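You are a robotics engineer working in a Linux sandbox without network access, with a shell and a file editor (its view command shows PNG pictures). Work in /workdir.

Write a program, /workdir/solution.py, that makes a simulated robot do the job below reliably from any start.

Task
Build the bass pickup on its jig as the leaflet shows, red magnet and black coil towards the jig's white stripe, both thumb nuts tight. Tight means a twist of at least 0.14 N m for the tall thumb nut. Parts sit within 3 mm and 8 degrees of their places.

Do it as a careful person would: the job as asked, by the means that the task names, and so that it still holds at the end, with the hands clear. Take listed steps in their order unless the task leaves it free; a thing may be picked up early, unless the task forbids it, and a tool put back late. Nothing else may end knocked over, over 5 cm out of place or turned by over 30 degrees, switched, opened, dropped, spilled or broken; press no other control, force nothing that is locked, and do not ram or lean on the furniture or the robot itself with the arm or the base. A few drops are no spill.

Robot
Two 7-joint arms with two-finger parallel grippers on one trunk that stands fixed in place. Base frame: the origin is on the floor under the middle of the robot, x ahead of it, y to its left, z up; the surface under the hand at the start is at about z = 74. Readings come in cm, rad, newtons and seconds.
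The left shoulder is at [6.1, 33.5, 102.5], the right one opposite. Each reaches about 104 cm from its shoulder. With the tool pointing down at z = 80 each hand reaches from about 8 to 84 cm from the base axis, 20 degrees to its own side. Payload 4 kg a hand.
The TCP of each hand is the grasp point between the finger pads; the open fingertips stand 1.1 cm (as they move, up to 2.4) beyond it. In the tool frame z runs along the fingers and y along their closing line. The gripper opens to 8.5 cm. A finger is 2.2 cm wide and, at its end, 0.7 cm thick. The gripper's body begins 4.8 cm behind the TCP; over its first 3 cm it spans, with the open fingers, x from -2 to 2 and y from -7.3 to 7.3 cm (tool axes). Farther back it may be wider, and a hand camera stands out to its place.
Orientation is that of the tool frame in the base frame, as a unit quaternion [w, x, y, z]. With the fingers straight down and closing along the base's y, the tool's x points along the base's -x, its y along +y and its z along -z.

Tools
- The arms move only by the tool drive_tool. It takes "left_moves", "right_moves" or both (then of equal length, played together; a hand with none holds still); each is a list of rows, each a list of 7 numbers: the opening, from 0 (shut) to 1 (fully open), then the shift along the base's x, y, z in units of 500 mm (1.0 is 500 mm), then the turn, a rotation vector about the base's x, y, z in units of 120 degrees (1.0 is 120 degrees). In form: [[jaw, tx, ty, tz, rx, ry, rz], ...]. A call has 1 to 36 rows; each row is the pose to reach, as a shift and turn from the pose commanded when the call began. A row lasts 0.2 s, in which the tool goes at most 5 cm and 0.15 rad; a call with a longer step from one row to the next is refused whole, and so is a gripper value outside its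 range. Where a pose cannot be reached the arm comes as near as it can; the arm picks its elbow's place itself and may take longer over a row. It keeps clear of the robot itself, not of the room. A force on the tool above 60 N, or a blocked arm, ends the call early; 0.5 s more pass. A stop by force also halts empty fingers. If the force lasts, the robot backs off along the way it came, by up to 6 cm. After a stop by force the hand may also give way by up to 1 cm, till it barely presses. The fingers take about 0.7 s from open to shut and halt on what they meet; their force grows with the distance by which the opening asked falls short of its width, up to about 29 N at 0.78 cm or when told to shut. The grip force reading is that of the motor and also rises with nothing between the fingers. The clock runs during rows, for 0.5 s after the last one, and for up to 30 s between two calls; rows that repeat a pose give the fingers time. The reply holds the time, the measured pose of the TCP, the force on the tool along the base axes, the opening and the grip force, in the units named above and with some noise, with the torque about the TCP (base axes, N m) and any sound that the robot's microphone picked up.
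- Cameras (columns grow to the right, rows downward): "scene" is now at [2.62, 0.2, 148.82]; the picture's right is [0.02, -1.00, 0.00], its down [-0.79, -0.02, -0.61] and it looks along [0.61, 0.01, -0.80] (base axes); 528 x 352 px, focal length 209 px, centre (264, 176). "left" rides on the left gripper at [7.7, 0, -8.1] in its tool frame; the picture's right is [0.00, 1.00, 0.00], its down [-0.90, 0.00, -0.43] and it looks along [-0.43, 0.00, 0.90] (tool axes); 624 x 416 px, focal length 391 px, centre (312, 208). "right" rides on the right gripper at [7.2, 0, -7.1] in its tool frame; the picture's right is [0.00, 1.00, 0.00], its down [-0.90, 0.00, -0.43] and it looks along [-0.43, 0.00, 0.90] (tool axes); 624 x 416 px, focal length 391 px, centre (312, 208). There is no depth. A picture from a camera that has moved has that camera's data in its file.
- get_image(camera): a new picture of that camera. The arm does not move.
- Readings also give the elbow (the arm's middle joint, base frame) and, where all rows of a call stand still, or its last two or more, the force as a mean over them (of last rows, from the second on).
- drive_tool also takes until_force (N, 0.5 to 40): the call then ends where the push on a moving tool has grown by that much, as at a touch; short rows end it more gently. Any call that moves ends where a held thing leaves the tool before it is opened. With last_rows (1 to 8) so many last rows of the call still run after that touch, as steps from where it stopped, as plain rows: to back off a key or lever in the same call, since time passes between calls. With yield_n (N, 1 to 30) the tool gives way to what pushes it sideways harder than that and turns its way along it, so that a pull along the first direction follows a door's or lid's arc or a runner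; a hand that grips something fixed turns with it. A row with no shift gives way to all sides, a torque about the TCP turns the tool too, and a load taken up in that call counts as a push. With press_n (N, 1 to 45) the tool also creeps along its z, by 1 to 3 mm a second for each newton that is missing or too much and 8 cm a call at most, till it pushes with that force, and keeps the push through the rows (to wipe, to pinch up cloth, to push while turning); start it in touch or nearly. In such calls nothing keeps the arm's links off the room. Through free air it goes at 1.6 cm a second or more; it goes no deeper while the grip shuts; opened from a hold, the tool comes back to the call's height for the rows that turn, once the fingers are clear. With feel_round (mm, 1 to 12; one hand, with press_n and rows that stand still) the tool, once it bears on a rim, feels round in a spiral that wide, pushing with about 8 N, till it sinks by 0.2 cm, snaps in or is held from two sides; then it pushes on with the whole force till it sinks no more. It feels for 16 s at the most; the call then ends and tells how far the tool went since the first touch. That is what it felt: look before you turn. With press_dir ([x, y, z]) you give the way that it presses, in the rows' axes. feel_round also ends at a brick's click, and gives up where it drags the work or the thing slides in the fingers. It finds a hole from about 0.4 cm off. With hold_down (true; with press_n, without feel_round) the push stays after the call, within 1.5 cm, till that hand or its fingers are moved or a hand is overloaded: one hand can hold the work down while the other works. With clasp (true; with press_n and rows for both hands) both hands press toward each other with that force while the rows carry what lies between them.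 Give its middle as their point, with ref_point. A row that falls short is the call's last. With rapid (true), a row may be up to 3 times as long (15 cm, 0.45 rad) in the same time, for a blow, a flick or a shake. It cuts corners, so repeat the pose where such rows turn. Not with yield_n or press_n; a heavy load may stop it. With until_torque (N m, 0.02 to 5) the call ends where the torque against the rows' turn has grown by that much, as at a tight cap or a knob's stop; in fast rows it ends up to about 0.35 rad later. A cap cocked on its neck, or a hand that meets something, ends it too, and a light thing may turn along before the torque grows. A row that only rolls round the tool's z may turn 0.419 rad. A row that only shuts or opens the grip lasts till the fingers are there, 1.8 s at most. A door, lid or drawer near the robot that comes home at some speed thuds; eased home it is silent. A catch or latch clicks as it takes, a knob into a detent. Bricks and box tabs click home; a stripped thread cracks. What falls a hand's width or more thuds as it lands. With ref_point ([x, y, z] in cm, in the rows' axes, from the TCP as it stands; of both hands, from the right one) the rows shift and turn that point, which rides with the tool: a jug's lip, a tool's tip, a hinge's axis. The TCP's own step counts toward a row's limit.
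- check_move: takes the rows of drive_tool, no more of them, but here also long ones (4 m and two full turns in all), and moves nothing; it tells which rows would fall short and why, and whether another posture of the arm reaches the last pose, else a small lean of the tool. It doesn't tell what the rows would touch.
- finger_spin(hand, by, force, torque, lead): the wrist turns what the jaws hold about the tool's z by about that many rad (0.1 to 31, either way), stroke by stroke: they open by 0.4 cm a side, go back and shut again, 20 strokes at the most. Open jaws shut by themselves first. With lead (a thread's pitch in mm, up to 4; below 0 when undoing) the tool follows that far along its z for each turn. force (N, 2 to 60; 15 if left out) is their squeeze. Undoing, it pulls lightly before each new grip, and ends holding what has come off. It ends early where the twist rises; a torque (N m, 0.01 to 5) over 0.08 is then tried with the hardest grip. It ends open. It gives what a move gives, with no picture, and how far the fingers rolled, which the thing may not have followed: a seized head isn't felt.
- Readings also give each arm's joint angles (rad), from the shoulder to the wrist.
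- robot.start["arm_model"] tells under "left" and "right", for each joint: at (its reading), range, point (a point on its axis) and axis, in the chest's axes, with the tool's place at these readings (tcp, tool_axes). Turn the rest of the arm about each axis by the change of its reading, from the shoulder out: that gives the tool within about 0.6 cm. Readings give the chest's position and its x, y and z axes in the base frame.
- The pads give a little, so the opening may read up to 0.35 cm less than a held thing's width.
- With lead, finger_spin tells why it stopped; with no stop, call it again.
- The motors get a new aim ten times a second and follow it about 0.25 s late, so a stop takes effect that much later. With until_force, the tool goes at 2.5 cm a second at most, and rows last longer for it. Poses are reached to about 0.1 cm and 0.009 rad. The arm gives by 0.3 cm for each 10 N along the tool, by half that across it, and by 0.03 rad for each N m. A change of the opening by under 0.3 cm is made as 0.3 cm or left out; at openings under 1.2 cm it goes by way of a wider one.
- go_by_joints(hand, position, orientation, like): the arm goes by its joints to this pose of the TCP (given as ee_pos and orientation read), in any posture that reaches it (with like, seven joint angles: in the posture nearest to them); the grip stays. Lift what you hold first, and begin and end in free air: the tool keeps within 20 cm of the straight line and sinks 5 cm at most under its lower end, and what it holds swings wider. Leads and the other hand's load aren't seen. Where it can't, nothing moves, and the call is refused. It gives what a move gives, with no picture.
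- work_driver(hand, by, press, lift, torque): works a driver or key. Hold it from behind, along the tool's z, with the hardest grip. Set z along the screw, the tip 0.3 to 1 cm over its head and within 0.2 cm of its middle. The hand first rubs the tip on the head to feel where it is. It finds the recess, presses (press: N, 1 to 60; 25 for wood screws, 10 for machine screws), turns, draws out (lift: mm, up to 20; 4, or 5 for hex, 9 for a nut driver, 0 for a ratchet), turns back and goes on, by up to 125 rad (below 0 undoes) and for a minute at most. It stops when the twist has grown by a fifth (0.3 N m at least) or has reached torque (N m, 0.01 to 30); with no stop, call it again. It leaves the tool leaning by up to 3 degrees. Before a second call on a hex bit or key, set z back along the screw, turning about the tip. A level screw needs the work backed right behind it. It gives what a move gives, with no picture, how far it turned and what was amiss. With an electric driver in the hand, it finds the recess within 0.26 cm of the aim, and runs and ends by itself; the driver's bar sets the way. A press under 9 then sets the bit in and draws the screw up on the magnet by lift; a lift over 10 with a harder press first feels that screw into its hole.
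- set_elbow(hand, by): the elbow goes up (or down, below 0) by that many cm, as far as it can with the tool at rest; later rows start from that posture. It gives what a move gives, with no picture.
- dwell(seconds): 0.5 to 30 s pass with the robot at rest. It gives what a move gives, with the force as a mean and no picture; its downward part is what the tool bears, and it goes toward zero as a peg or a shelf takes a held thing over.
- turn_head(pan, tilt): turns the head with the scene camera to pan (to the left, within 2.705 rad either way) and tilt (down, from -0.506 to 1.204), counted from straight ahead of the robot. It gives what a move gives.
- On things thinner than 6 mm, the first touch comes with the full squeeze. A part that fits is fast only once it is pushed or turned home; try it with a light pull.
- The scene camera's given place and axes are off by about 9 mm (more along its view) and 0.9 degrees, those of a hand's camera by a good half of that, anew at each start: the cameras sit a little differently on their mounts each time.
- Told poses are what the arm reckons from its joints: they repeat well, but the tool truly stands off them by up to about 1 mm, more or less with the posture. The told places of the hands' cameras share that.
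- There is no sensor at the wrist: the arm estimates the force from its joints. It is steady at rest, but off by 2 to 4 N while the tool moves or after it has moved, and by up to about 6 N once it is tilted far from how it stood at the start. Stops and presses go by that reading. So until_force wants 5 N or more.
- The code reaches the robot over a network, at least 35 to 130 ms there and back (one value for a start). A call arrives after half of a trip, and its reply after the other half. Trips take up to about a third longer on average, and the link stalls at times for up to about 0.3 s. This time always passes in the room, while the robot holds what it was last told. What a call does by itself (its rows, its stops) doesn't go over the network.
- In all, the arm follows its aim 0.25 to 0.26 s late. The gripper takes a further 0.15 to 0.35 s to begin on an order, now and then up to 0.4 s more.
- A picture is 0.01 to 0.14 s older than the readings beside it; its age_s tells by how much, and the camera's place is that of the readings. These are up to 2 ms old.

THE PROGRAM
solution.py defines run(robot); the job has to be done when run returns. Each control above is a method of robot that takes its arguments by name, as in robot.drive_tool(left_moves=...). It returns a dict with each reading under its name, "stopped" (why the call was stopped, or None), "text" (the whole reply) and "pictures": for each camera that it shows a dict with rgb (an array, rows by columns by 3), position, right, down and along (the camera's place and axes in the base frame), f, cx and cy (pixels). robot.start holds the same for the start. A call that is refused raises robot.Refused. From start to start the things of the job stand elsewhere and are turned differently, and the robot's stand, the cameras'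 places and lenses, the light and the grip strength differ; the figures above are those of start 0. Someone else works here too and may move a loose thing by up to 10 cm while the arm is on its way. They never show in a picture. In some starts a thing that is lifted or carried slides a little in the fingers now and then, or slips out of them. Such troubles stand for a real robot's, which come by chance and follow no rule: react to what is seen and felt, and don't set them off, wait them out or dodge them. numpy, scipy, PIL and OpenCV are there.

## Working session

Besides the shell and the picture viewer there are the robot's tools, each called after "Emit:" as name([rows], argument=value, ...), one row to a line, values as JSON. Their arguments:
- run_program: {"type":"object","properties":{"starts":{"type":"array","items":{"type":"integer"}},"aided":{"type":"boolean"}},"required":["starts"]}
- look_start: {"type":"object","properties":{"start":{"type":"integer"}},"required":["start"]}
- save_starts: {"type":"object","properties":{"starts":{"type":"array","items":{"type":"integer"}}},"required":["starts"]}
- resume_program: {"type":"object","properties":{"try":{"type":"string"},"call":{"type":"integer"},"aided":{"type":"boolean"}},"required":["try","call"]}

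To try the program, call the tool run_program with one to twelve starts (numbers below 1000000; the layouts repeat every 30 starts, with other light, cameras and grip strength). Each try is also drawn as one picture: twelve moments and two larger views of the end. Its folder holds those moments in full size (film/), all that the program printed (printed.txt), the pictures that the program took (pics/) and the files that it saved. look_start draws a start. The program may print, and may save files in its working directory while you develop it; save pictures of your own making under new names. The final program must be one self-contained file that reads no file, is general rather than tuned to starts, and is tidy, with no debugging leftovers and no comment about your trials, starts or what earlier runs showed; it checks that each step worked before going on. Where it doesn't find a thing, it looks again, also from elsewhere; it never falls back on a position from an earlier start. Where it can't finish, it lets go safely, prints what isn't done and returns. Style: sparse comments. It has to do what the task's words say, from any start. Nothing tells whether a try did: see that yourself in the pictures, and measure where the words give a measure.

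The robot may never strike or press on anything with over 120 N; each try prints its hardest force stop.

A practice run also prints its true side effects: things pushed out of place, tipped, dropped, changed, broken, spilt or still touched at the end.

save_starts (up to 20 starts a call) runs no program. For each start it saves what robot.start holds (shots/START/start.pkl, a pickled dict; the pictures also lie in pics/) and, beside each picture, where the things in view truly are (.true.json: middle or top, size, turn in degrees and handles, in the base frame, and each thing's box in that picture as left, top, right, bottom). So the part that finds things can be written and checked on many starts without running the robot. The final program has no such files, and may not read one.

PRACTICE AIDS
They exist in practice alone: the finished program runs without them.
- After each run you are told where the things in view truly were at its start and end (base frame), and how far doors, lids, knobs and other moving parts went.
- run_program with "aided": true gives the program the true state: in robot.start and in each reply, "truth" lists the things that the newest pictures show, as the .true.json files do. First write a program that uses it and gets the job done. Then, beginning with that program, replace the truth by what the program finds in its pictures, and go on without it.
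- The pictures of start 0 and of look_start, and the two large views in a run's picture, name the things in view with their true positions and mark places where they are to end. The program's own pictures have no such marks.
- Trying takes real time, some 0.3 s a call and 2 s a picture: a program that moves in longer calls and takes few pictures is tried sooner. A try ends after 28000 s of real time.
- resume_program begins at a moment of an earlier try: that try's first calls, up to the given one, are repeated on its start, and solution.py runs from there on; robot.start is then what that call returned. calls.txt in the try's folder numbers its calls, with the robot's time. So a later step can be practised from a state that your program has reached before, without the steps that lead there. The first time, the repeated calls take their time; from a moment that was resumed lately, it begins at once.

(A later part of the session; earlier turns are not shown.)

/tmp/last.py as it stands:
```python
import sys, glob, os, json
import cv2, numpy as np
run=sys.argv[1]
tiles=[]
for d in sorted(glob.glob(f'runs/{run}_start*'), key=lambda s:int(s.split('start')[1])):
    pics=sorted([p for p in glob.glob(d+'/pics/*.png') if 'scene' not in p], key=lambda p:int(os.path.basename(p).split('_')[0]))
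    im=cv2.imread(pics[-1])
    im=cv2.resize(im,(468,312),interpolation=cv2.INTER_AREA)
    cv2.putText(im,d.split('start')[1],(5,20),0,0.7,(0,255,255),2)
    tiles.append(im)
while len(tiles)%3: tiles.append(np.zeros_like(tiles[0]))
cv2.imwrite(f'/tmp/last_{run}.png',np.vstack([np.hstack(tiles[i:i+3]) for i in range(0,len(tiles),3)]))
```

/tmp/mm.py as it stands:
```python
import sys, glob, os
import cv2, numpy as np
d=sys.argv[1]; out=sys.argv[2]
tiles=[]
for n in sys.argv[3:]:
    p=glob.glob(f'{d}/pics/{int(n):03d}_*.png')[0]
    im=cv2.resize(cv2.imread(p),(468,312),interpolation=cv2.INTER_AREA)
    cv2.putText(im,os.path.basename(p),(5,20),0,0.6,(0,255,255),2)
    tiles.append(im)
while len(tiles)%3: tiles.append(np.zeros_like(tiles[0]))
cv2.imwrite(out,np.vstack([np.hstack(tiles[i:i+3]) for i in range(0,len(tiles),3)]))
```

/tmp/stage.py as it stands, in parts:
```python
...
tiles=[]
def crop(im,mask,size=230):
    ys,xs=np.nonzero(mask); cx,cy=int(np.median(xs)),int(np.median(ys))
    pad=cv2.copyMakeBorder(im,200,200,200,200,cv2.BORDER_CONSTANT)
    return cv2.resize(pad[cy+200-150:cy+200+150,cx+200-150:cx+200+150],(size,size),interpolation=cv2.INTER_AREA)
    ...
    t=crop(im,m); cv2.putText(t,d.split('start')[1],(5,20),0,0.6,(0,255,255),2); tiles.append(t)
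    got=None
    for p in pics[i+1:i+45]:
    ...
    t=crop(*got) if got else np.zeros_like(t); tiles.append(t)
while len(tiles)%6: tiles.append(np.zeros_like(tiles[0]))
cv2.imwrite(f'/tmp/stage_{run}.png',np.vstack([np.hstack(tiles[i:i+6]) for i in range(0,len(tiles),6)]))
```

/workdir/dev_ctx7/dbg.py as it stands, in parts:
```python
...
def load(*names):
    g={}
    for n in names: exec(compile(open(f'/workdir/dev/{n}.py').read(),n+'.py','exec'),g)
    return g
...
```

View /tmp/stage_032.png

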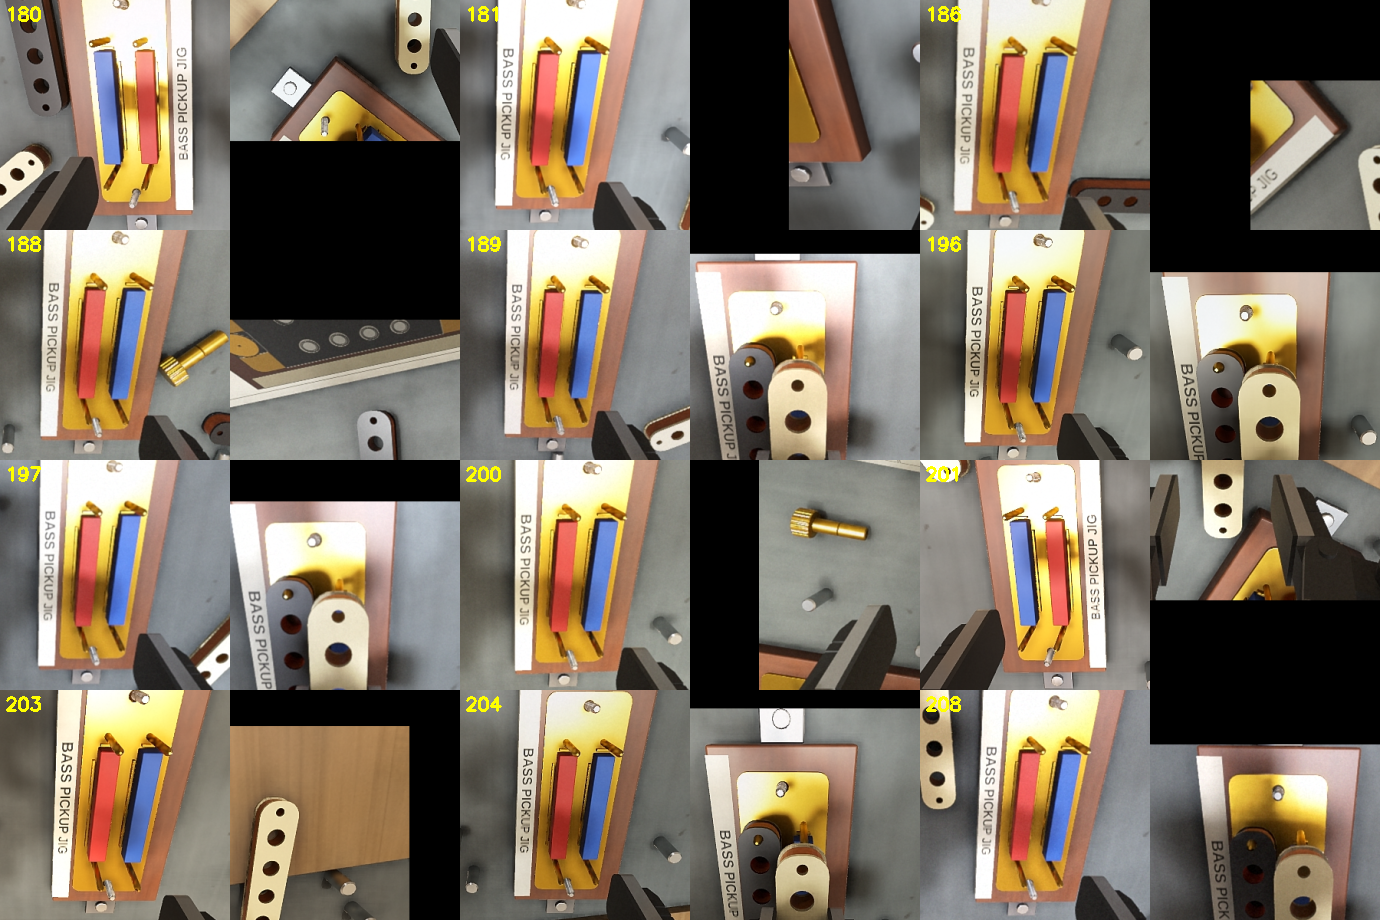

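```bash
cd /workdir; python3 - <<'EOF'
s=open('/tmp/stage.py').read()
a=s.index("    got=None"); b=s.index("while len(tiles)%6")
s=s[:a]+'''    def aim(p):
        j=json.load(open(p[:-3]+'json')); return j
    j=aim(pics[i]); ys,xs=np.nonzero(m); u,v=np.median(xs),np.median(ys)
    ray=np.array(j['along'])+(u-j['cx'])/j['f']*np.array(j['right'])+(v-j['cy'])/j['f']*np.array(j['down'])
    P=np.array(j['position']); P=P+ray*(76.4-P[2])/ray[2]; P[2]=77.5
    got=None
    for p in pics[i+20:i+60]:
        j=aim(p); q=P-np.array(j['position']); z=q@j['along']
        u=j['cx']+j['f']*(q@j['right'])/z; v=j['cy']+j['f']*(q@j['down'])/z
        im=cv2.imread(p)
        if 14<z<24 and 100<u<520 and 80<v<300 and im[350:,230:400].mean()>75:
            mm=np.zeros(im.shape[:2],bool); mm[int(v),int(u)]=1; got=(im,mm)
            if pics.index(p)>i+40: break
    t=crop(*got) if got else np.zeros_like(t); tiles.append(t)
'''+s[b:]
open('/tmp/stage.py','w').write(s)
EOF
python3 /tmp/stage.py 032; cat dev/build.sh; cat dev/harness.py | head -120
```

```text
#!/bin/bash
cd /workdir/dev
cat p1_geom.py p2_fit.py p3_models.py p4_hand.py p5_kinds.py p6_find.py p7_plan.py p8_job.py "$@" > ../solution.py
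cd ..; python3 -c "import solution" && rm -rf __pycache__


import pickle, os, time, json
np.set_printoptions(precision=2, suppress=True, linewidth=200)
DEV = dict(calls=0, n=0, truth={}, t0=time.time(), file=None)
_print = print


def print(*a, **k):
    if DEV['file'] is None: DEV['file'] = open('log.txt', 'w')
    _print(*a, file=DEV['file'], flush=True)
    if not k.get('hide'): _print('c%d' % DEV['calls'], *a, flush=True)


def overlay(view, items, scale=2):
    im = cv2.resize(view.rgb, None, fx=scale, fy=scale, interpolation=cv2.INTER_CUBIC)
    for item in items:
        p, uv, n, _ = edge_samples(view, item[0], item[1], item[2] if len(item) > 2 else None)
        if len(p) == 0: continue
        off, bel, best = match_edges(view, uv, n, 1.0)
        for u, b in zip(uv, best):
            cv2.circle(im, tuple(int(round(((x + 0.5) * scale - 0.5) * 16)) for x in u), 16, (0, 255, 0) if b > 0.3 else (255, 0, 255), -1, cv2.LINE_AA, 4)
    return im


def pack(v): return dict(side=v.hand.side, png=cv2.imencode('.png', v.rgb)[1], tool=v.tool, gap=v.gap, told=v.hand.told_turn)


def log(*words, views=(), items=(), quiet=False, truth=None, state=None, survey=None):
    if quiet or DEV.get('mute'): return
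    def f(w):
        if isinstance(w, (float, np.floating)): return '%.2f' % w
        if isinstance(w, (list, tuple)): return '[' + ' '.join(f(x) for x in w) + ']'
        if isinstance(w, np.ndarray) and w.size == 6: return '[%.2f %.2f %.2f|%.3f %.3f %.3f]' % tuple(w)
        return str(w)
    tag = ''
    if truth is not None:
        tag += ' T' + f([(t['centre'], t['yaw'], t['tilt']) for t in DEV['truth'] if truth.kind.name.split()[-1] in t['name'] and truth.kind.name.split()[0] in t['name'] and 'board' not in t['name'] and np.linalg.norm(np.array(t['centre'][:2]) - truth.position[:2]) < (1.2 if truth.kind is POLE else 4)])
    for v in views:
        DEV['n'] += 1; tag += ' <o%03d=c%d>' % (DEV['n'], getattr(v, 'call', 0))
        cv2.imwrite('o%03d.jpg' % DEV['n'], overlay(v, items)[:, :, ::-1], [cv2.IMWRITE_JPEG_QUALITY, 85])
    print('c%d' % DEV['calls'], *map(f, words), tag, hide=True)
    if state is not None: save_state(state)
    if survey is not None:
        job, vs = survey
        pickle.dump(dict(views=[pack(v) for v in vs], mounts={h.side: h.mount for h in job.hands}, jig=job.room.jig.pose), open('survey2.pkl', 'wb'))
        save_state(job)


_look = Hand.look
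def look(self):
    v = _look(self); v.call = DEV['calls']
    os.makedirs('views', exist_ok=True)
    d = pack(v); d.update(mount=self.mount, grey=self.grey, truth=DEV['truth'], f=v.f, centre=v.centre)
    pickle.dump(d, open('views/%d.pkl' % v.call, 'wb'))
    return v
Hand.look = look


def instrument(robot):
    for name in ('drive_tool', 'get_image', 'go_by_joints', 'finger_spin', 'dwell', 'check_move', 'set_elbow', 'turn_head'):
        def wrap_call(fn, name):
            def call(**k):
                DEV['calls'] += 1
                if DEV['calls'] > DEV.get('limit', 800): raise TimeoutError
                r = fn(**k)
                if name == 'get_image': DEV['truth'] = r.get('truth', [])
                if 'sound' in r.get('text', '') or 'microphone' in r.get('text', ''): log('SOUND', [l for l in r['text'].split('\n') if 'sound' in l or 'microphone' in l])
                return r
            return call
        setattr(robot, name, wrap_call(getattr(robot, name), name))


def save_state(job):
    room = job.room
    def th(t): return dict(kind=PARTS.index(t.kind), lie=t.kind.lies.index(t.lie), pose=t.pose, seat=job.seats.index(t.seat) if t.seat else None, score=t.score)
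    st = dict(calls=DEV['calls'], table=room.table, boards=room.boards.solids, trays=[(TRAY.lies.index(t.lie), t.pose) for t in room.trays], furn=room.furniture.solids, jig=room.jig.pose,
              things=[th(t) for t in room.things], out=[h.side for h in job.out],
              hands=[dict({k: getattr(h, k) for k in ('reading', 'told_turn', 'nominal', 'mount', 'jaw', 'grey')}, arm=h.arm.__dict__) for h in job.hands])
    os.makedirs('states', exist_ok=True)
    pickle.dump(st, open('states/%d.pkl' % DEV['calls'], 'wb'))


def load_state(robot, path):
    st = pickle.load(open(path, 'rb'))
    job = Job.__new__(Job); job.robot = robot; room = job.room = Room()
    job.seats, job.tight, job.doubts, job.last_seen = [], collections.Counter(), [], {}
    DEV['calls'] = st['calls']
    room.table = st['table']; room.boards.solids = st['boards']; room.furniture.solids = st['furn']
    if 'trays' in st: room.set_boards([Thing(TRAY, TRAY.lies[l], p) for l, p in st['trays']])
    room.jig = Thing(JIG, JIG.upright, st['jig'])
    seats = {JIG: Seat(JIG, None, room.jig.pose)}; seats[JIG].fill(room.jig, room.jig.pose)
    for kind, base, place in LEAFLET:
        seats[kind] = Seat(kind, seats[base], room.jig.pose @ pose(place)); job.seats.append(seats[kind])
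    for t in st['things']:
        k = PARTS[t['kind']]; x = Thing(k, k.lies[t['lie']], t['pose'], t['score']); room.things.append(x)
        if t['seat'] is not None: job.seats[t['seat']].fill(x, t['pose'])
    job.hands = []
    for side, d in zip(SIDES, st['hands']):
        h = Hand.__new__(Hand); h.robot = robot; h.side = side; h.sign = 1 if side == 'left' else -1
        h.__dict__.update({k: v for k, v in d.items() if k != 'arm'})
        h.arm = Arm.__new__(Arm); h.arm.__dict__.update(d['arm']); h.note({}); h.load = None; h.failures = []
        job.hands.append(h)
    job.left, job.right = job.hands
    job.out = [h for h in job.hands if h.side in st['out']]
    job.planner = Planner(room, job.hands)
    return job


def load_view(job, path):
    d = pickle.load(open(path, 'rb')); h = job.hands[SIDES.index(d['side'])]
    v = View(h, dict(rgb=cv2.imdecode(d['png'], 1), f=d['f'], cx=d['centre'][0] + .5, cy=d['centre'][1] + .5), d['tool'], d['gap']); v.truth = d['truth']
    return v


_run = run
def run(robot):
    instrument(robot)
    try: _run(robot)
    except TimeoutError: print('TOO LONG')
```

View /tmp/stage_032.png

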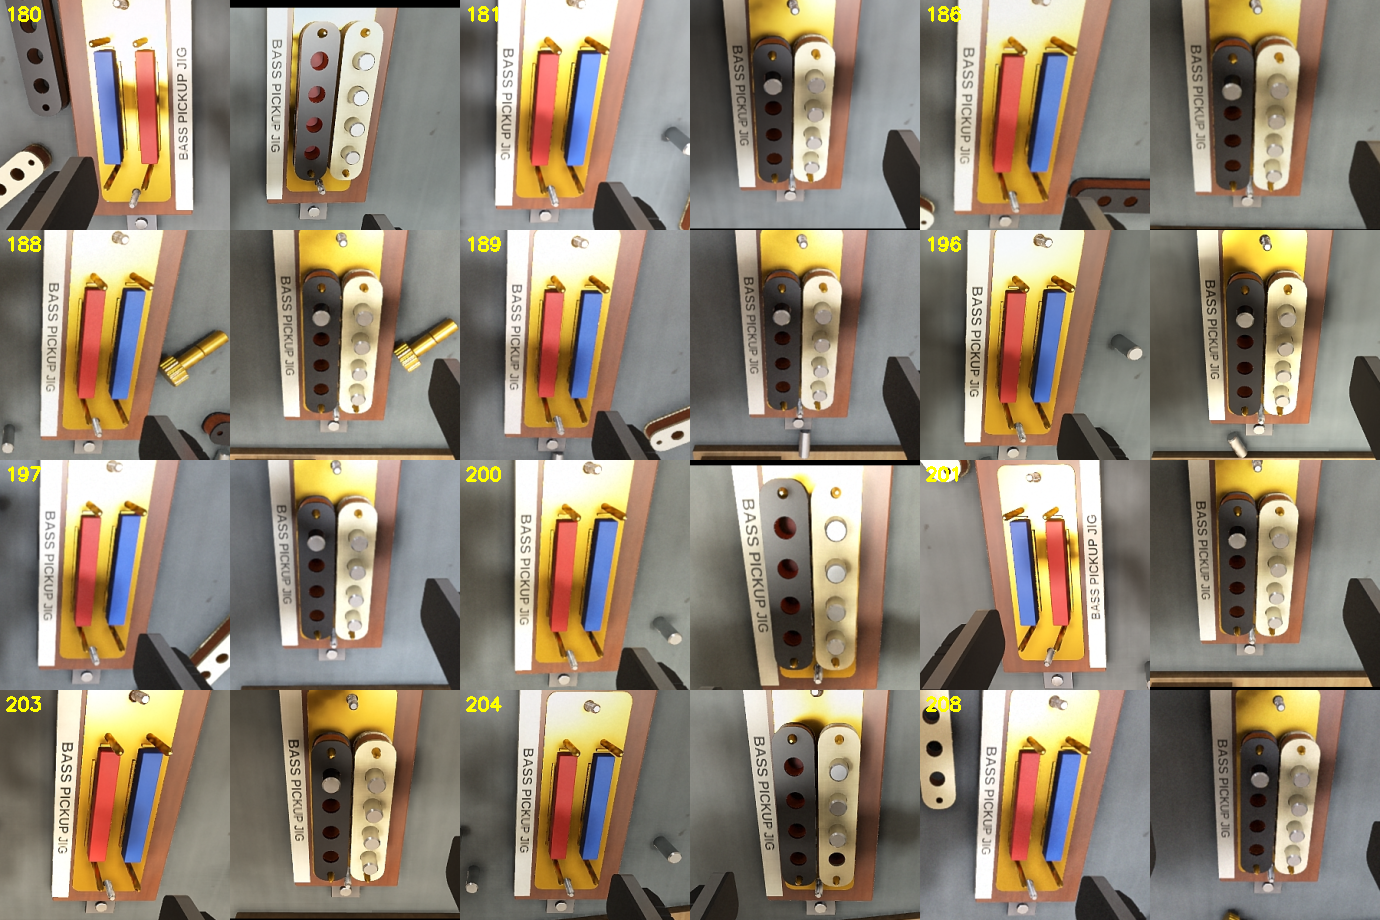

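```bash
cd /workdir; cp -r dev dev_ctx8 2>/dev/null; cp /tmp/last.py /tmp/stage.py /tmp/mm.py dev/; bash dev/build.sh harness.py
```

```text
(no output)
```

Emit:
run_program(starts=[203,204,208,212,217,228,229,236], aided=true)

```text
start 203: the program ran to its end; ended at 1872 s after 602 calls; force stops 0; side effects: none; picture: runs/033_start203/film.png
truly, at the start (base frame, cm): brass base plate middle [61.9, -7.8, 76.8], turned 172.0 degrees; red bar magnet middle [75.9, 6.7, 74.5], turned -124.0 degrees; black coil middle [44.9, -48.4, 74.7], turned 149.0 degrees; pole piece middle [52.7, -13.3, 75.2], turned 85.0 degrees; pole piece middle [73.6, -7.4, 75.2], turned -46.0 degrees; pole piece middle [50.2, -19.7, 75.2], turned -57.0 degrees; pole piece middle [74.3, -33.5, 76.0], turned -150.0 degrees; blue bar magnet middle [63.8, 19.8, 75.3], turned -75.0 degrees; cream coil middle [65.2, -40.5, 75.5], turned -100.0 degrees; pole piece middle [70.0, -41.7, 75.2], turned -103.0 degrees; pole piece middle [65.5, 0.3, 74.5], turned -5.0 degrees; pole piece middle [72.0, -17.2, 75.2], turned -57.0 degrees; pole piece middle [71.6, -44.5, 75.2], turned 171.0 degrees; pickup cover middle [48.6, 3.5, 76.4], turned 6.0 degrees; tall thumb nut middle [39.6, -9.1, 74.8], turned 124.0 degrees; tall thumb nut middle [47.0, -13.5, 74.8], turned 121.0 degrees
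truly, at the end (base frame, cm): brass base plate middle [61.6, -11.1, 76.8], turned 90.0 degrees; pickup cover middle [61.6, -11.1, 77.0], turned 90.0 degrees; tall thumb nut middle [61.6, -4.6, 77.9], turned 34.0 degrees; tall thumb nut middle [61.6, -17.4, 77.9], turned 23.0 degrees; red cage nut middle [60.4, 51.2, 91.0], turned -90.0 degrees; new valve middle [60.4, 44.7, 83.6], turned -90.0 degrees; valve cage middle [60.4, 51.2, 84.7], turned -90.0 degrees; valve amplifier tone knob middle [55.3, 51.5, 77.2], turned to 0.0 degrees (shut 0.0, open 300.0); burnt valve middle [61.6, 30.5, 79.1], turned -90.0 degrees; valve amplifier volume knob middle [55.3, 57.2, 77.2], turned to 0.0 degrees (shut 0.0, open 300.0); valve holding block middle [61.6, 30.5, 75.0], turned -90.0 degrees; pole piece board middle [63.6, -32.5, 74.8], turned -90.0 degrees; valve amplifier middle [64.9, 51.0, 82.7], turned -90.0 degrees
truly, parts that move: valve amplifier tone knob turns from 0 (shut) to 300 (open) degrees: 0 at the start, 0 to 0 on the way, 0 at the end; valve amplifier volume knob turns from 0 (shut) to 300 (open) degrees: 0 at the start, 0 to 0 on the way, 0 at the end
c106 the red magnet does not go into its place; looking again
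c182 the blue magnet is not home; looking again
c386 the fingers missed the pole piece; looking again
c602 The pickup is built.
c602 real time 2089 s, cpu 155 s

start 204: the program ran to its end; ended at 1733 s after 542 calls; force stops 0; side effects: none; picture: runs/033_start204/film.png
truly, at the start (base frame, cm): brass base plate middle [73.7, 15.6, 77.0], turned 63.0 degrees; red bar magnet middle [80.8, -4.7, 74.5], turned 123.0 degrees; black coil middle [83.0, -28.4, 75.2], turned -93.0 degrees; pole piece middle [70.0, -18.6, 76.0], turned 169.0 degrees; pole piece middle [45.7, -35.5, 75.2], turned 110.0 degrees; pole piece middle [69.6, -36.0, 74.5], turned 6.0 degrees; blue bar magnet middle [81.4, 13.6, 75.0], turned -134.0 degrees; cream coil middle [68.3, -26.4, 75.5], turned 112.0 degrees; pole piece middle [59.3, -12.3, 75.2], turned 91.0 degrees; pole piece middle [58.1, -8.8, 75.2], turned 170.0 degrees; pole piece middle [50.2, -27.5, 75.2], turned -115.0 degrees; pole piece middle [79.8, -13.1, 75.2], turned 128.0 degrees; pickup cover middle [54.9, 11.2, 76.3], turned 21.0 degrees; tall thumb nut middle [59.6, -42.3, 74.8], turned 133.0 degrees; tall thumb nut middle [49.2, 1.3, 74.8], turned 157.0 degrees; pole piece board middle [69.6, -25.9, 74.8], turned -81.0 degrees
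truly, at the end (base frame, cm): brass base plate middle [66.5, -5.9, 76.8], turned 90.0 degrees; red bar magnet middle [65.4, -6.0, 75.9], turned 90.0 degrees; pole piece middle [67.7, -8.9, 77.6], turned -106.0 degrees; pole piece middle [67.8, -3.2, 77.6], turned -57.0 degrees; pole piece middle [67.7, -7.0, 77.6], turned 150.0 degrees; pole piece middle [67.8, -5.1, 77.6], turned -124.0 degrees; pickup cover middle [66.6, -6.1, 77.0], turned 90.0 degrees; tall thumb nut middle [66.6, -12.4, 77.9], turned -8.0 degrees; tall thumb nut middle [66.6, 0.4, 77.9], turned 17.0 degrees; new valve middle [65.4, 49.7, 83.6], turned -90.0 degrees; red cage nut middle [65.4, 56.2, 91.0], turned -90.0 degrees; burnt valve middle [66.6, 35.5, 79.1], turned -90.0 degrees; valve amplifier tone knob middle [60.3, 56.5, 77.2], turned to 0.0 degrees (shut 0.0, open 300.0); valve cage middle [65.4, 56.2, 84.7], turned -90.0 degrees; valve holding block middle [66.6, 35.5, 75.0], turned -90.0 degrees; folded blue t-shirt middle [14.4, -73.4, 77.1], turned -179.0 degrees
truly, parts that move: valve amplifier tone knob turns from 0 (shut) to 300 (open) degrees: 0 at the start, 0 to 0 on the way, 0 at the end
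c542 The pickup is built.
c542 real time 2148 s, cpu 135 s

start 208: the program ran to its end; ended at 1638 s after 508 calls; force stops 0; side effects: none; picture: runs/033_start208/film.png
truly, at the start (base frame, cm): brass base plate middle [73.0, 19.2, 75.6], turned -92.0 degrees; red bar magnet middle [54.4, 17.7, 75.0], turned -60.0 degrees; black coil middle [36.6, -18.3, 74.7], turned 164.0 degrees; pole piece middle [46.9, -26.5, 75.2], turned -169.0 degrees; pole piece middle [68.3, -33.1, 76.0], turned -89.0 degrees; pole piece middle [37.8, -53.9, 75.2], turned -99.0 degrees; pole piece middle [68.5, -26.9, 75.2], turned 37.0 degrees; blue bar magnet middle [64.2, -17.8, 74.5], turned -108.0 degrees; cream coil middle [49.7, -11.3, 74.7], turned 94.0 degrees; pole piece middle [60.1, -47.3, 76.0], turned 109.0 degrees; pole piece middle [68.2, -8.3, 75.2], turned 126.0 degrees; pole piece middle [68.9, -11.3, 75.2], turned -162.0 degrees; pole piece middle [47.0, -42.0, 74.5], turned 98.0 degrees; pickup cover middle [48.3, -0.1, 76.4], turned -19.0 degrees; tall thumb nut middle [60.7, -55.4, 74.8], turned -70.0 degrees; tall thumb nut middle [54.8, -30.8, 75.2], turned 132.0 degrees
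truly, at the end (base frame, cm): brass base plate middle [56.6, -15.9, 76.8], turned 90.0 degrees; blue bar magnet middle [57.8, -15.9, 75.9], turned -90.0 degrees; cream coil middle [57.8, -16.0, 77.1], turned 90.0 degrees; pole piece middle [57.7, -15.0, 77.6], turned -169.0 degrees; pole piece middle [57.7, -13.1, 77.6], turned -146.0 degrees; pickup cover middle [56.5, -16.1, 77.0], turned 90.0 degrees; tall thumb nut middle [56.6, -9.6, 77.9], turned -136.0 degrees; tall thumb nut middle [56.6, -22.4, 77.9], turned -12.0 degrees; red cage nut middle [55.4, 46.2, 91.0], turned -90.0 degrees; new valve middle [55.4, 39.7, 83.6], turned -90.0 degrees; valve cage middle [55.4, 46.2, 84.7], turned -90.0 degrees; valve amplifier tone knob middle [50.3, 46.5, 77.2], turned to 0.0 degrees (shut 0.0, open 300.0); valve amplifier volume knob middle [50.3, 52.2, 77.2], turned to 0.0 degrees (shut 0.0, open 300.0); burnt valve middle [56.6, 25.5, 79.1], turned -90.0 degrees; pole piece board middle [59.9, -39.5, 74.8], turned -86.0 degrees; valve holding block middle [56.6, 25.5, 75.0], turned -90.0 degrees
truly, parts that move: valve amplifier tone knob turns from 0 (shut) to 300 (open) degrees: 0 at the start, 0 to 0 on the way, 0 at the end; valve amplifier volume knob turns from 0 (shut) to 300 (open) degrees: 0 at the start, 0 to 0 on the way, 0 at the end
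c508 The pickup is built.
c508 real time 2349 s, cpu 133 s

start 212: the program ran to its end; ended at 1656 s after 650 calls; force stops 0; side effects: none; picture: runs/033_start212/film.png
truly, at the start (base frame, cm): brass base plate middle [69.5, 23.1, 76.8], turned 101.0 degrees; red bar magnet middle [45.9, 7.9, 74.5], turned -42.0 degrees; black coil middle [69.0, -22.8, 75.5], turned 119.0 degrees; pole piece middle [79.1, 3.2, 75.2], turned 52.0 degrees; pole piece middle [70.7, -35.9, 76.0], turned 128.0 degrees; pole piece middle [62.9, -40.9, 75.2], turned 108.0 degrees; pole piece middle [54.1, -6.2, 75.2], turned 51.0 degrees; blue bar magnet middle [58.4, -8.3, 74.5], turned 90.0 degrees; cream coil middle [74.0, -6.5, 74.7], turned 96.0 degrees; pole piece middle [75.9, -14.7, 75.2], turned -23.0 degrees; pole piece middle [82.7, -8.8, 75.2], turned -129.0 degrees; pole piece middle [75.1, 2.2, 75.2], turned 105.0 degrees; pole piece middle [53.0, -25.7, 75.2], turned 168.0 degrees; pickup cover middle [55.7, 25.4, 76.2], turned -19.0 degrees; tall thumb nut middle [50.1, -32.6, 74.8], turned 121.0 degrees; tall thumb nut middle [78.3, -37.0, 75.3], turned -54.0 degrees
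truly, at the end (base frame, cm): brass base plate middle [66.5, -6.0, 76.8], turned -90.0 degrees; red bar magnet middle [65.4, -6.0, 75.9], turned -90.0 degrees; black coil middle [65.3, -6.0, 77.1], turned -90.0 degrees; pole piece middle [65.3, -7.0, 77.6], turned -170.0 degrees; pole piece middle [67.7, -9.0, 77.6], turned -135.0 degrees; pole piece middle [65.3, -3.2, 77.6], turned -150.0 degrees; pole piece middle [67.6, -3.3, 77.6], turned 118.0 degrees; cream coil middle [67.7, -6.1, 77.1], turned -90.0 degrees; pole piece middle [67.6, -5.1, 77.6], turned 59.0 degrees; pole piece middle [65.4, -5.1, 77.6], turned -59.0 degrees; pole piece middle [69.4, -5.5, 75.7], turned -1.0 degrees; pole piece middle [67.7, -7.1, 77.6], turned -109.0 degrees; pickup cover middle [55.7, 25.4, 76.2], turned -19.0 degrees; tall thumb nut middle [50.1, -32.6, 74.8], turned 121.0 degrees; new valve middle [65.4, 49.7, 83.6], turned -90.0 degrees; red cage nut middle [65.4, 56.2, 91.0], turned -90.0 degrees
c88 the red magnet slipped out of the fingers; looking again
c198 the pole piece is not home; looking again
c224 the fingers missed the cream coil; looking again
c239 the fingers missed the cream coil; looking again
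c401 the pole piece sits askew in the fingers; looking again
c453 there is no way to take the pole piece; looking again
c517 there is no way to take the pole piece; looking again
c642 there is no way to take the pole piece; looking again
c649 Stopped: the pole piece could not be put in its place
c650 Not done: pole piece not in place, cover not in place, thumb nut not in place, thumb nut not in place, thumb nut not tight, thumb nut not tight
c650 real time 2088 s, cpu 757 s

start 217: the program ran to its end; ended at 1254 s after 449 calls; force stops 0; side effects: none; picture: runs/033_start217/film.png
truly, at the start (base frame, cm): brass base plate middle [78.1, 17.8, 76.1], turned -89.0 degrees; red bar magnet middle [76.0, -8.3, 74.5], turned 77.0 degrees; black coil middle [48.5, -5.9, 74.7], turned -139.0 degrees; pole piece middle [72.9, 1.8, 75.2], turned -172.0 degrees; pole piece middle [55.1, -0.9, 75.2], turned 123.0 degrees; pole piece middle [66.2, -34.1, 76.0], turned -3.0 degrees; pole piece middle [69.2, -7.2, 75.2], turned 79.0 degrees; blue bar magnet middle [45.1, 6.7, 74.5], turned 165.0 degrees; cream coil middle [36.4, -29.9, 74.7], turned 86.0 degrees; pole piece middle [47.1, -19.2, 75.2], turned 175.0 degrees; pole piece middle [60.8, -34.0, 76.0], turned 4.0 degrees; pole piece middle [78.4, -29.0, 75.2], turned -122.0 degrees; pole piece middle [58.1, -43.5, 75.2], turned -94.0 degrees; pickup cover middle [52.2, 13.8, 76.4], turned 7.0 degrees; tall thumb nut middle [67.3, -12.4, 74.8], turned -110.0 degrees; tall thumb nut middle [72.9, -36.0, 75.3], turned -120.0 degrees
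truly, at the end (base frame, cm): brass base plate middle [61.6, -6.0, 76.8], turned -90.0 degrees; red bar magnet middle [60.4, -6.0, 75.9], turned 90.0 degrees; black coil middle [60.4, -6.0, 77.1], turned -90.0 degrees; pole piece middle [62.8, -7.0, 77.6], turned -103.0 degrees; pole piece middle [62.7, -5.1, 77.6], turned -169.0 degrees; pole piece middle [62.7, -3.2, 77.6], turned 146.0 degrees; blue bar magnet middle [62.7, -6.0, 75.9], turned -90.0 degrees; pickup cover middle [61.6, -6.1, 77.0], turned 90.0 degrees; tall thumb nut middle [61.6, -12.4, 77.9], turned -10.0 degrees; tall thumb nut middle [61.6, 0.4, 77.9], turned 21.0 degrees; new valve middle [60.4, 49.7, 83.6], turned -90.0 degrees; red cage nut middle [60.4, 56.2, 91.0], turned -90.0 degrees; burnt valve middle [61.6, 35.5, 79.1], turned -90.0 degrees; valve cage middle [60.4, 56.2, 84.7], turned -90.0 degrees; valve amplifier tone knob middle [55.3, 56.5, 77.2], turned to 0.0 degrees (shut 0.0, open 300.0); valve holding block middle [61.6, 35.5, 75.0], turned -90.0 degrees
truly, parts that move: valve amplifier tone knob turns from 0 (shut) to 300 (open) degrees: 0 at the start, 0 to 0 on the way, 0 at the end
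c449 The pickup is built.
c449 real time 1649 s, cpu 120 s

start 228: the program ran to its end; ended at 1697 s after 504 calls; force stops 0; side effects: none; picture: runs/033_start228/film.png
truly, at the start (base frame, cm): brass base plate middle [77.2, 17.0, 75.6], turned 172.0 degrees; red bar magnet middle [80.6, -9.4, 74.5], turned 38.0 degrees; black coil middle [48.9, -46.8, 74.7], turned 129.0 degrees; pole piece middle [75.0, -19.5, 75.2], turned 111.0 degrees; pole piece middle [83.6, -37.2, 75.2], turned -16.0 degrees; pole piece middle [83.0, -16.0, 75.2], turned 109.0 degrees; pole piece middle [49.2, -10.5, 75.2], turned -118.0 degrees; blue bar magnet middle [53.0, -24.8, 74.5], turned -70.0 degrees; cream coil middle [77.9, -28.1, 75.3], turned -156.0 degrees; pole piece middle [76.3, -40.8, 76.0], turned -113.0 degrees; pole piece middle [66.0, -48.9, 75.2], turned -102.0 degrees; pole piece middle [59.0, -15.1, 75.2], turned 73.0 degrees; pole piece middle [64.1, -51.9, 75.2], turned 90.0 degrees; pickup cover middle [46.4, 8.1, 76.1], turned 33.0 degrees; tall thumb nut middle [64.6, -28.0, 75.2], turned 114.0 degrees; tall thumb nut middle [44.1, -27.7, 74.8], turned 101.0 degrees
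truly, at the end (base frame, cm): brass base plate middle [66.6, -16.0, 76.8], turned 90.0 degrees; red bar magnet middle [65.4, -15.9, 75.9], turned 90.0 degrees; pole piece middle [67.7, -14.9, 77.6], turned -169.0 degrees; pickup cover middle [66.6, -15.9, 77.0], turned 90.0 degrees; tall thumb nut middle [66.6, -22.4, 77.9], turned -87.0 degrees; tall thumb nut middle [66.6, -9.6, 77.9], turned 156.0 degrees; red cage nut middle [65.4, 46.2, 91.0], turned -90.0 degrees; valve amplifier tone knob middle [60.3, 46.5, 77.2], turned to 0.0 degrees (shut 0.0, open 300.0); new valve middle [65.4, 39.7, 83.6], turned -90.0 degrees; valve cage middle [65.4, 46.2, 84.7], turned -90.0 degrees; valve amplifier volume knob middle [60.3, 52.2, 77.2], turned to 0.0 degrees (shut 0.0, open 300.0); burnt valve middle [66.6, 25.5, 79.1], turned -90.0 degrees; pole piece board middle [68.6, -37.5, 74.8], turned -90.0 degrees
truly, parts that move: valve amplifier tone knob turns from 0 (shut) to 300 (open) degrees: 0 at the start, 0 to 0 on the way, 0 at the end; valve amplifier volume knob turns from 0 (shut) to 300 (open) degrees: 0 at the start, 0 to 0 on the way, 0 at the end
c504 The pickup is built.
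c504 real time 2043 s, cpu 122 s

start 229: the program ran to its end; ended at 1298 s after 453 calls; force stops 0; side effects: none; picture: runs/033_start229/film.png
truly, at the start (base frame, cm): brass base plate middle [52.4, 10.0, 76.8], turned 102.0 degrees; red bar magnet middle [63.9, 8.7, 75.3], turned 72.0 degrees; black coil middle [47.2, -16.2, 75.1], turned -105.0 degrees; pole piece middle [46.5, -4.6, 75.2], turned 28.0 degrees; pole piece middle [46.7, -8.2, 75.2], turned -34.0 degrees; pole piece middle [67.4, -27.4, 76.0], turned -153.0 degrees; blue bar magnet middle [72.0, -6.7, 74.5], turned -27.0 degrees; cream coil middle [64.0, -20.2, 75.5], turned 85.0 degrees; pole piece middle [41.6, -41.2, 75.2], turned -55.0 degrees; pole piece middle [60.4, -17.7, 75.2], turned 94.0 degrees; pole piece middle [39.8, -36.4, 75.2], turned 22.0 degrees; pole piece middle [43.0, -30.6, 75.2], turned -171.0 degrees; pickup cover middle [36.6, 20.4, 76.1], turned 121.0 degrees; tall thumb nut middle [43.1, 1.2, 74.8], turned -65.0 degrees; tall thumb nut middle [72.8, -20.2, 74.8], turned 37.0 degrees; pole piece board middle [58.6, -27.5, 74.8], turned -90.0 degrees
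truly, at the end (base frame, cm): brass base plate middle [56.6, -6.0, 76.8], turned 90.0 degrees; pickup cover middle [56.6, -5.9, 77.0], turned 90.0 degrees; tall thumb nut middle [56.6, -12.4, 77.9], turned 40.0 degrees; tall thumb nut middle [56.6, 0.4, 77.9], turned -23.0 degrees; new valve middle [55.4, 49.7, 83.6], turned -90.0 degrees; burnt valve middle [56.6, 35.5, 79.1], turned -90.0 degrees; valve cage middle [55.4, 56.2, 84.7], turned -90.0 degrees; valve holding block middle [56.6, 35.5, 75.0], turned -90.0 degrees; pole piece board middle [58.6, -27.5, 74.8], turned -90.0 degrees; cover board middle [52.0, 16.4, 74.7], turned -84.0 degrees; valve amplifier middle [59.8, 56.0, 82.7], turned -90.0 degrees
truly, parts that move: valve amplifier tone knob turns from 0 (shut) to 300 (open) degrees: 0 at the start, 0 to 0 on the way, 0 at the end
c453 The pickup is built.
c453 real time 1555 s, cpu 117 s

start 236: the program ran to its end; ended at 1670 s after 538 calls; force stops 0; side effects: none; picture: runs/033_start236/film.png
truly, at the start (base frame, cm): brass base plate middle [58.2, 25.3, 76.4], turned 0.0 degrees; red bar magnet middle [67.4, 12.8, 75.3], turned 92.0 degrees; black coil middle [63.8, -16.6, 75.1], turned -8.0 degrees; pole piece middle [67.2, -23.8, 76.0], turned -106.0 degrees; pole piece middle [58.3, -2.7, 75.2], turned -162.0 degrees; pole piece middle [61.7, -0.7, 75.2], turned -27.0 degrees; pole piece middle [51.2, -25.5, 75.2], turned 88.0 degrees; blue bar magnet middle [75.9, -0.1, 74.5], turned 42.0 degrees; cream coil middle [77.0, -9.0, 74.7], turned 58.0 degrees; pole piece middle [78.7, -23.3, 76.0], turned -105.0 degrees; pole piece middle [71.0, -39.6, 75.2], turned -135.0 degrees; pole piece middle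 [60.3, -12.6, 75.2], turned -127.0 degrees; pole piece middle [46.9, -11.9, 75.2], turned -178.0 degrees; pickup cover middle [60.3, 11.7, 76.4], turned -88.0 degrees; tall thumb nut middle [78.8, -17.2, 75.2], turned 123.0 degrees; tall thumb nut middle [52.0, -7.7, 74.8], turned -162.0 degrees
truly, at the end (base frame, cm): brass base plate middle [66.6, -5.9, 76.8], turned 90.0 degrees; pickup cover middle [66.5, -6.1, 77.0], turned -90.0 degrees; tall thumb nut middle [66.6, -12.4, 77.9], turned 31.0 degrees; tall thumb nut middle [66.6, 0.4, 77.9], turned -33.0 degrees; new valve middle [65.4, 49.7, 83.6], turned -90.0 degrees; red cage nut middle [65.4, 56.2, 91.0], turned -90.0 degrees; burnt valve middle [66.6, 35.5, 79.1], turned -90.0 degrees; valve amplifier tone knob middle [60.3, 56.5, 77.2], turned to 0.0 degrees (shut 0.0, open 300.0); valve cage middle [65.4, 56.2, 84.7], turned -90.0 degrees; valve holding block middle [66.6, 35.5, 75.0], turned -90.0 degrees; folded blue t-shirt middle [14.5, -73.4, 77.1], turned -179.0 degrees; valve amplifier volume knob middle [60.3, 62.2, 77.2], turned to 0.0 degrees (shut 0.0, open 300.0)
truly, parts that move: valve amplifier tone knob turns from 0 (shut) to 300 (open) degrees: 0 at the start, 0 to 0 on the way, 0 at the end; valve amplifier volume knob turns from 0 (shut) to 300 (open) degrees: 0 at the start, 0 to 0 on the way, 0 at the end
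c141 the fingers met something over the black coil; looking again
c154 the fingers met something over the black coil; looking again
c189 the cream coil is not where it was seen; looking again
c538 The pickup is built.
c538 real time 2269 s, cpu 150 s
```

```bash
cd /workdir; awk '{n=substr($1,2)+0} n>=385 && n<=470' runs/033_start212/log.txt | cut -c1-230 | head -70
```

```text
c385 load 0.48 0.50 [0.01 0.01 -0.00|0.003 -0.001 0.001] True 
c385 base 0.72 0.48 [-0.02 -0.04 0.01|0.000 0.000 -0.003]  <o105=c385>
c385 error [-0.01 0.05 -0.01|0.024 -0.007 -0.003] 
c386 descent False 0.19 0.20 [-0.03  0.02 -0.    0.   -0.  ] [-0.50 -3.00 0.60] 
c392 sits pole piece 0.60 1.69 [-0.04 -0.03  0.05] 0.05 0.05 0.00 jig 0.63 [ 0.02  0.01 -0.02] 
c392 check True  T[[[65.40 -5.10 77.60] -59.00 0]] <o106=c390> <o107=c392>
c392 PLAN pole piece [79.12  3.23 73.94] seat right 1.31 20.00 0.94 2.74 0.10 
c396 inspect pole piece [0.58] 0.55 [0.01 0.00 -0.00|-0.000 -0.000 -0.000]  T[[[79.10 3.20 75.20] 52.00 0]] <o108=c394> <o109=c396>
c397 descended [-0.03 -0.01 -0.09|-0.005 0.002 0.003] False 2.68 
c398 gripped 0.96 0.94 36.50 [-0.60 -2.60 0.80] 
c401 load 0.57 0.42 [-0.66 0.02 -0.41|0.007 0.003 0.003] True 
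c401 askew  <o110=c401>
c404 set down True [-0.04 -0.01 -0.17|-0.002 0.002 0.000] [-0.40 -2.00 -0.10] 
c412 board [69.71 16.98 73.94] 0.73 0.55 
c412 board [ 68.6  -27.48  73.93] 0.71 1.09 
c412 gone pole piece 0.07 [55.83 -8.17 73.94] 
c412 sits pole piece 0.61 1.97 [-0.05 -0.06 -0.85] -0.85 -0.85 0.00 jig 0.67 [-0.01  0.01 -0.02] 
c412 sits pole piece 0.60 1.97 [-0.04 -0.07 -0.83] -0.83 -0.83 0.00 jig 0.67 [-0.01  0.01 -0.02] 
c412 candidate pole piece 0 0.65 0.42 [55.95 -7.26 73.93] 
c412 sits pole piece 0.45 2.33 [-0.05 -0.1   0.08] 0.08 0.08 0.00 jig 0.67 [-0.01  0.01 -0.02] 
c412 sits pole piece 0.43 2.40 [-0.06 -0.11  0.14] 0.14 0.14 0.00 jig 0.67 [-0.01  0.01 -0.02] 
c412 sits pole piece 0.51 2.32 [-0.03 -0.15  0.14] 0.14 0.14 0.00 jig 0.67 [-0.01  0.01 -0.02] 
c412 sits pole piece 0.49 2.32 [-0.03 -0.15  0.05] 0.05 0.05 0.00 jig 0.67 [-0.01  0.01 -0.02] 
c412 sits pole piece 0.64 2.32 [-0.07 -0.04 -0.  ] -0.01 -0.00 0.00 jig 0.67 [-0.01  0.01 -0.02] 
c412 sits pole piece 0.62 2.32 [-0.05 -0.06 -0.  ] -0.00 -0.00 0.00 jig 0.67 [-0.01  0.01 -0.02] 
c412 looked again [65.42 -6.92 74.94] [0 0 0 0 0 0 0 0]  <o111=c408> <o112=c410> <o113=c412>
c418 board [69.71 16.98 73.94] 0.88 0.17 
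c418 board [ 68.6  -27.48  73.93] 0.74 1.14 
c418 sits pole piece 0.44 1.31 [-0.04 -0.11  0.  ] 0.00 0.01 0.00 jig 0.65 [-0.    0.02 -0.02] 
c418 sits pole piece 0.37 1.56 [-0.01 -0.13  0.07] 0.07 0.08 0.00 jig 0.65 [-0.    0.02 -0.02] 
c418 sits pole piece 0.38 2.00 [-0.   -0.15  0.08] 0.07 0.08 0.00 jig 0.65 [-0.    0.02 -0.02] 
c418 sits pole piece 0.41 2.01 [ 0.03 -0.15  0.09] 0.09 0.10 0.00 jig 0.65 [-0.    0.02 -0.02] 
c418 sits pole piece 0.57 2.01 [-0.06 -0.06  0.02] 0.02 0.02 0.00 jig 0.65 [-0.    0.02 -0.02] 
c418 sits pole piece 0.56 2.00 [-0.03 -0.07  0.02] 0.02 0.03 0.00 jig 0.65 [-0.    0.02 -0.02] 
c418 looked again [56.   -8.   74.94] [0 0 0 0 0 0 0 0]  <o114=c414> <o115=c416> <o116=c418>
c418 PLAN pole piece [55.98 -7.25 73.93] seat right 0.67 0.00 0.94 2.74 0.40 
c422 inspect pole piece [0.59] 0.52 [0.02 -0.02 0.02|-0.000 -0.000 0.000]  T[[[56.00 -7.30 75.20] 119.00 0]] <o117=c420> <o118=c422>
c423 descended [-0.04 -0.06 -0.02|0.006 -0.001 -0.000] False 2.71 
c424 gripped 0.92 0.94 36.60 [-1.20 -2.20 -2.20] 
c427 load 0.64 0.45 [0.00 0.02 -0.03|-0.000 0.003 0.000] True 
c427 base 0.67 0.45 [-0.03 -0.06 0.00|0.000 0.000 0.001]  <o119=c427>
c427 error [-0.06 -0.04 -0.04|-0.001 0.002 0.005] 
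c429 load 0.64 0.47 [-0.00 0.03 -0.02|-0.003 -0.001 -0.000] True 
c429 base 0.71 0.40 [-0.03 -0.08 0.00|0.000 0.000 0.001]  <o120=c429>
c429 error [0.05 0.02 0.03|0.003 -0.004 -0.004] 
c430 descent False 0.42 0.40 [ 0.05 -0.02  0.   -0.    0.  ] [-1.40 -1.90 -2.50] 
c436 sits pole piece 0.56 1.33 [-0.05 -0.1   0.04] 0.04 0.04 0.00 jig 0.67 [ 0.02 -0.01 -0.09] 
c436 check True  T[[[65.30 -7.00 77.60] -170.00 0]] <o121=c434> <o122=c436>
c436 PLAN pole piece [70.07 -4.57 75.14] slide right 2.40 15.00 0 0 0.00 
c440 inspect pole piece [0.39] 0.20 [-0.05 0.00 0.01|-0.000 -0.000 -0.017]  T[[[70.00 -4.60 75.70] -169.00 90]] <o123=c438> <o124=c440>
c441 touched True [0.12 0.01 0.03|0.004 0.003 -0.002] 
c442 slid None [-0.27 0.45 -2.12|0.003 0.002 0.002] [-7.10 -1.60 8.60] 
c449 board [69.71 16.98 73.94] 0.71 0.64 
c449 board [ 68.6  -27.48  73.93] 0.82 0.78 
c449 sits pole piece 0.69 1.53 [-0.03 -0.04 -0.8 ] -0.80 -0.80 0.00 jig 0.67 [0.01 0.01 0.02] 
c449 candidate pole piece 1 0.59 0.50 [69.97 -5.13 75.14] 
c449 sits pole piece 0.42 2.09 [-0.07 -0.12  0.05] 0.04 0.05 0.00 jig 0.67 [0.01 0.01 0.02] 
c449 sits pole piece 0.45 1.99 [-0.1  -0.12 -0.1 ] -0.10 -0.10 0.00 jig 0.67 [0.01 0.01 0.02] 
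c449 sits pole piece 0.47 1.98 [-0.1  -0.16 -0.19] -0.19 -0.19 0.00 jig 0.67 [0.01 0.01 0.02] 
c449 sits pole piece 0.48 1.93 [-0.06 -0.15 -0.13] -0.13 -0.13 0.00 jig 0.67 [0.01 0.01 0.02] 
c449 sits pole piece 0.56 1.88 [-0.1  -0.05 -0.06] -0.06 -0.06 0.00 jig 0.67 [0.01 0.01 0.02] 
c449 sits pole piece 0.57 2.00 [-0.06 -0.07 -0.04] -0.05 -0.04 0.00 jig 0.67 [0.01 0.01 0.02] 
c449 sits pole piece 0.56 1.99 [-0.09 -0.09 -0.02] -0.02 -0.02 0.00 jig 0.67 [0.01 0.01 0.02] 
c449 looked again [72.49 -6.34 74.94] [0 0 0 0 0 0 0 0]  <o125=c445> <o126=c447> <o127=c449>
c449 PLAN pole piece [69.97 -5.13 75.14] slide right 2.07 15.00 0 0 0.00 
c453 inspect pole piece [0.40] 0.20 [-0.13 0.26 -0.49|0.121 -0.000 -0.016]  T[[[69.90 -5.10 75.70] 1.00 90]] <o128=c451> <o129=c453>
c460 board [69.71 16.98 73.94] 0.73 0.59 
c460 board [ 68.6  -27.48  73.93] 0.82 0.76 
c460 sits pole piece 0.72 1.60 [-0.03 -0.04 -0.79] -0.79 -0.79 0.00 jig 0.67 [-0.01  0.01 -0.  ] 
c460 candidate pole piece 1 0.67 0.58 [69.96 -5.11 75.14] 
```

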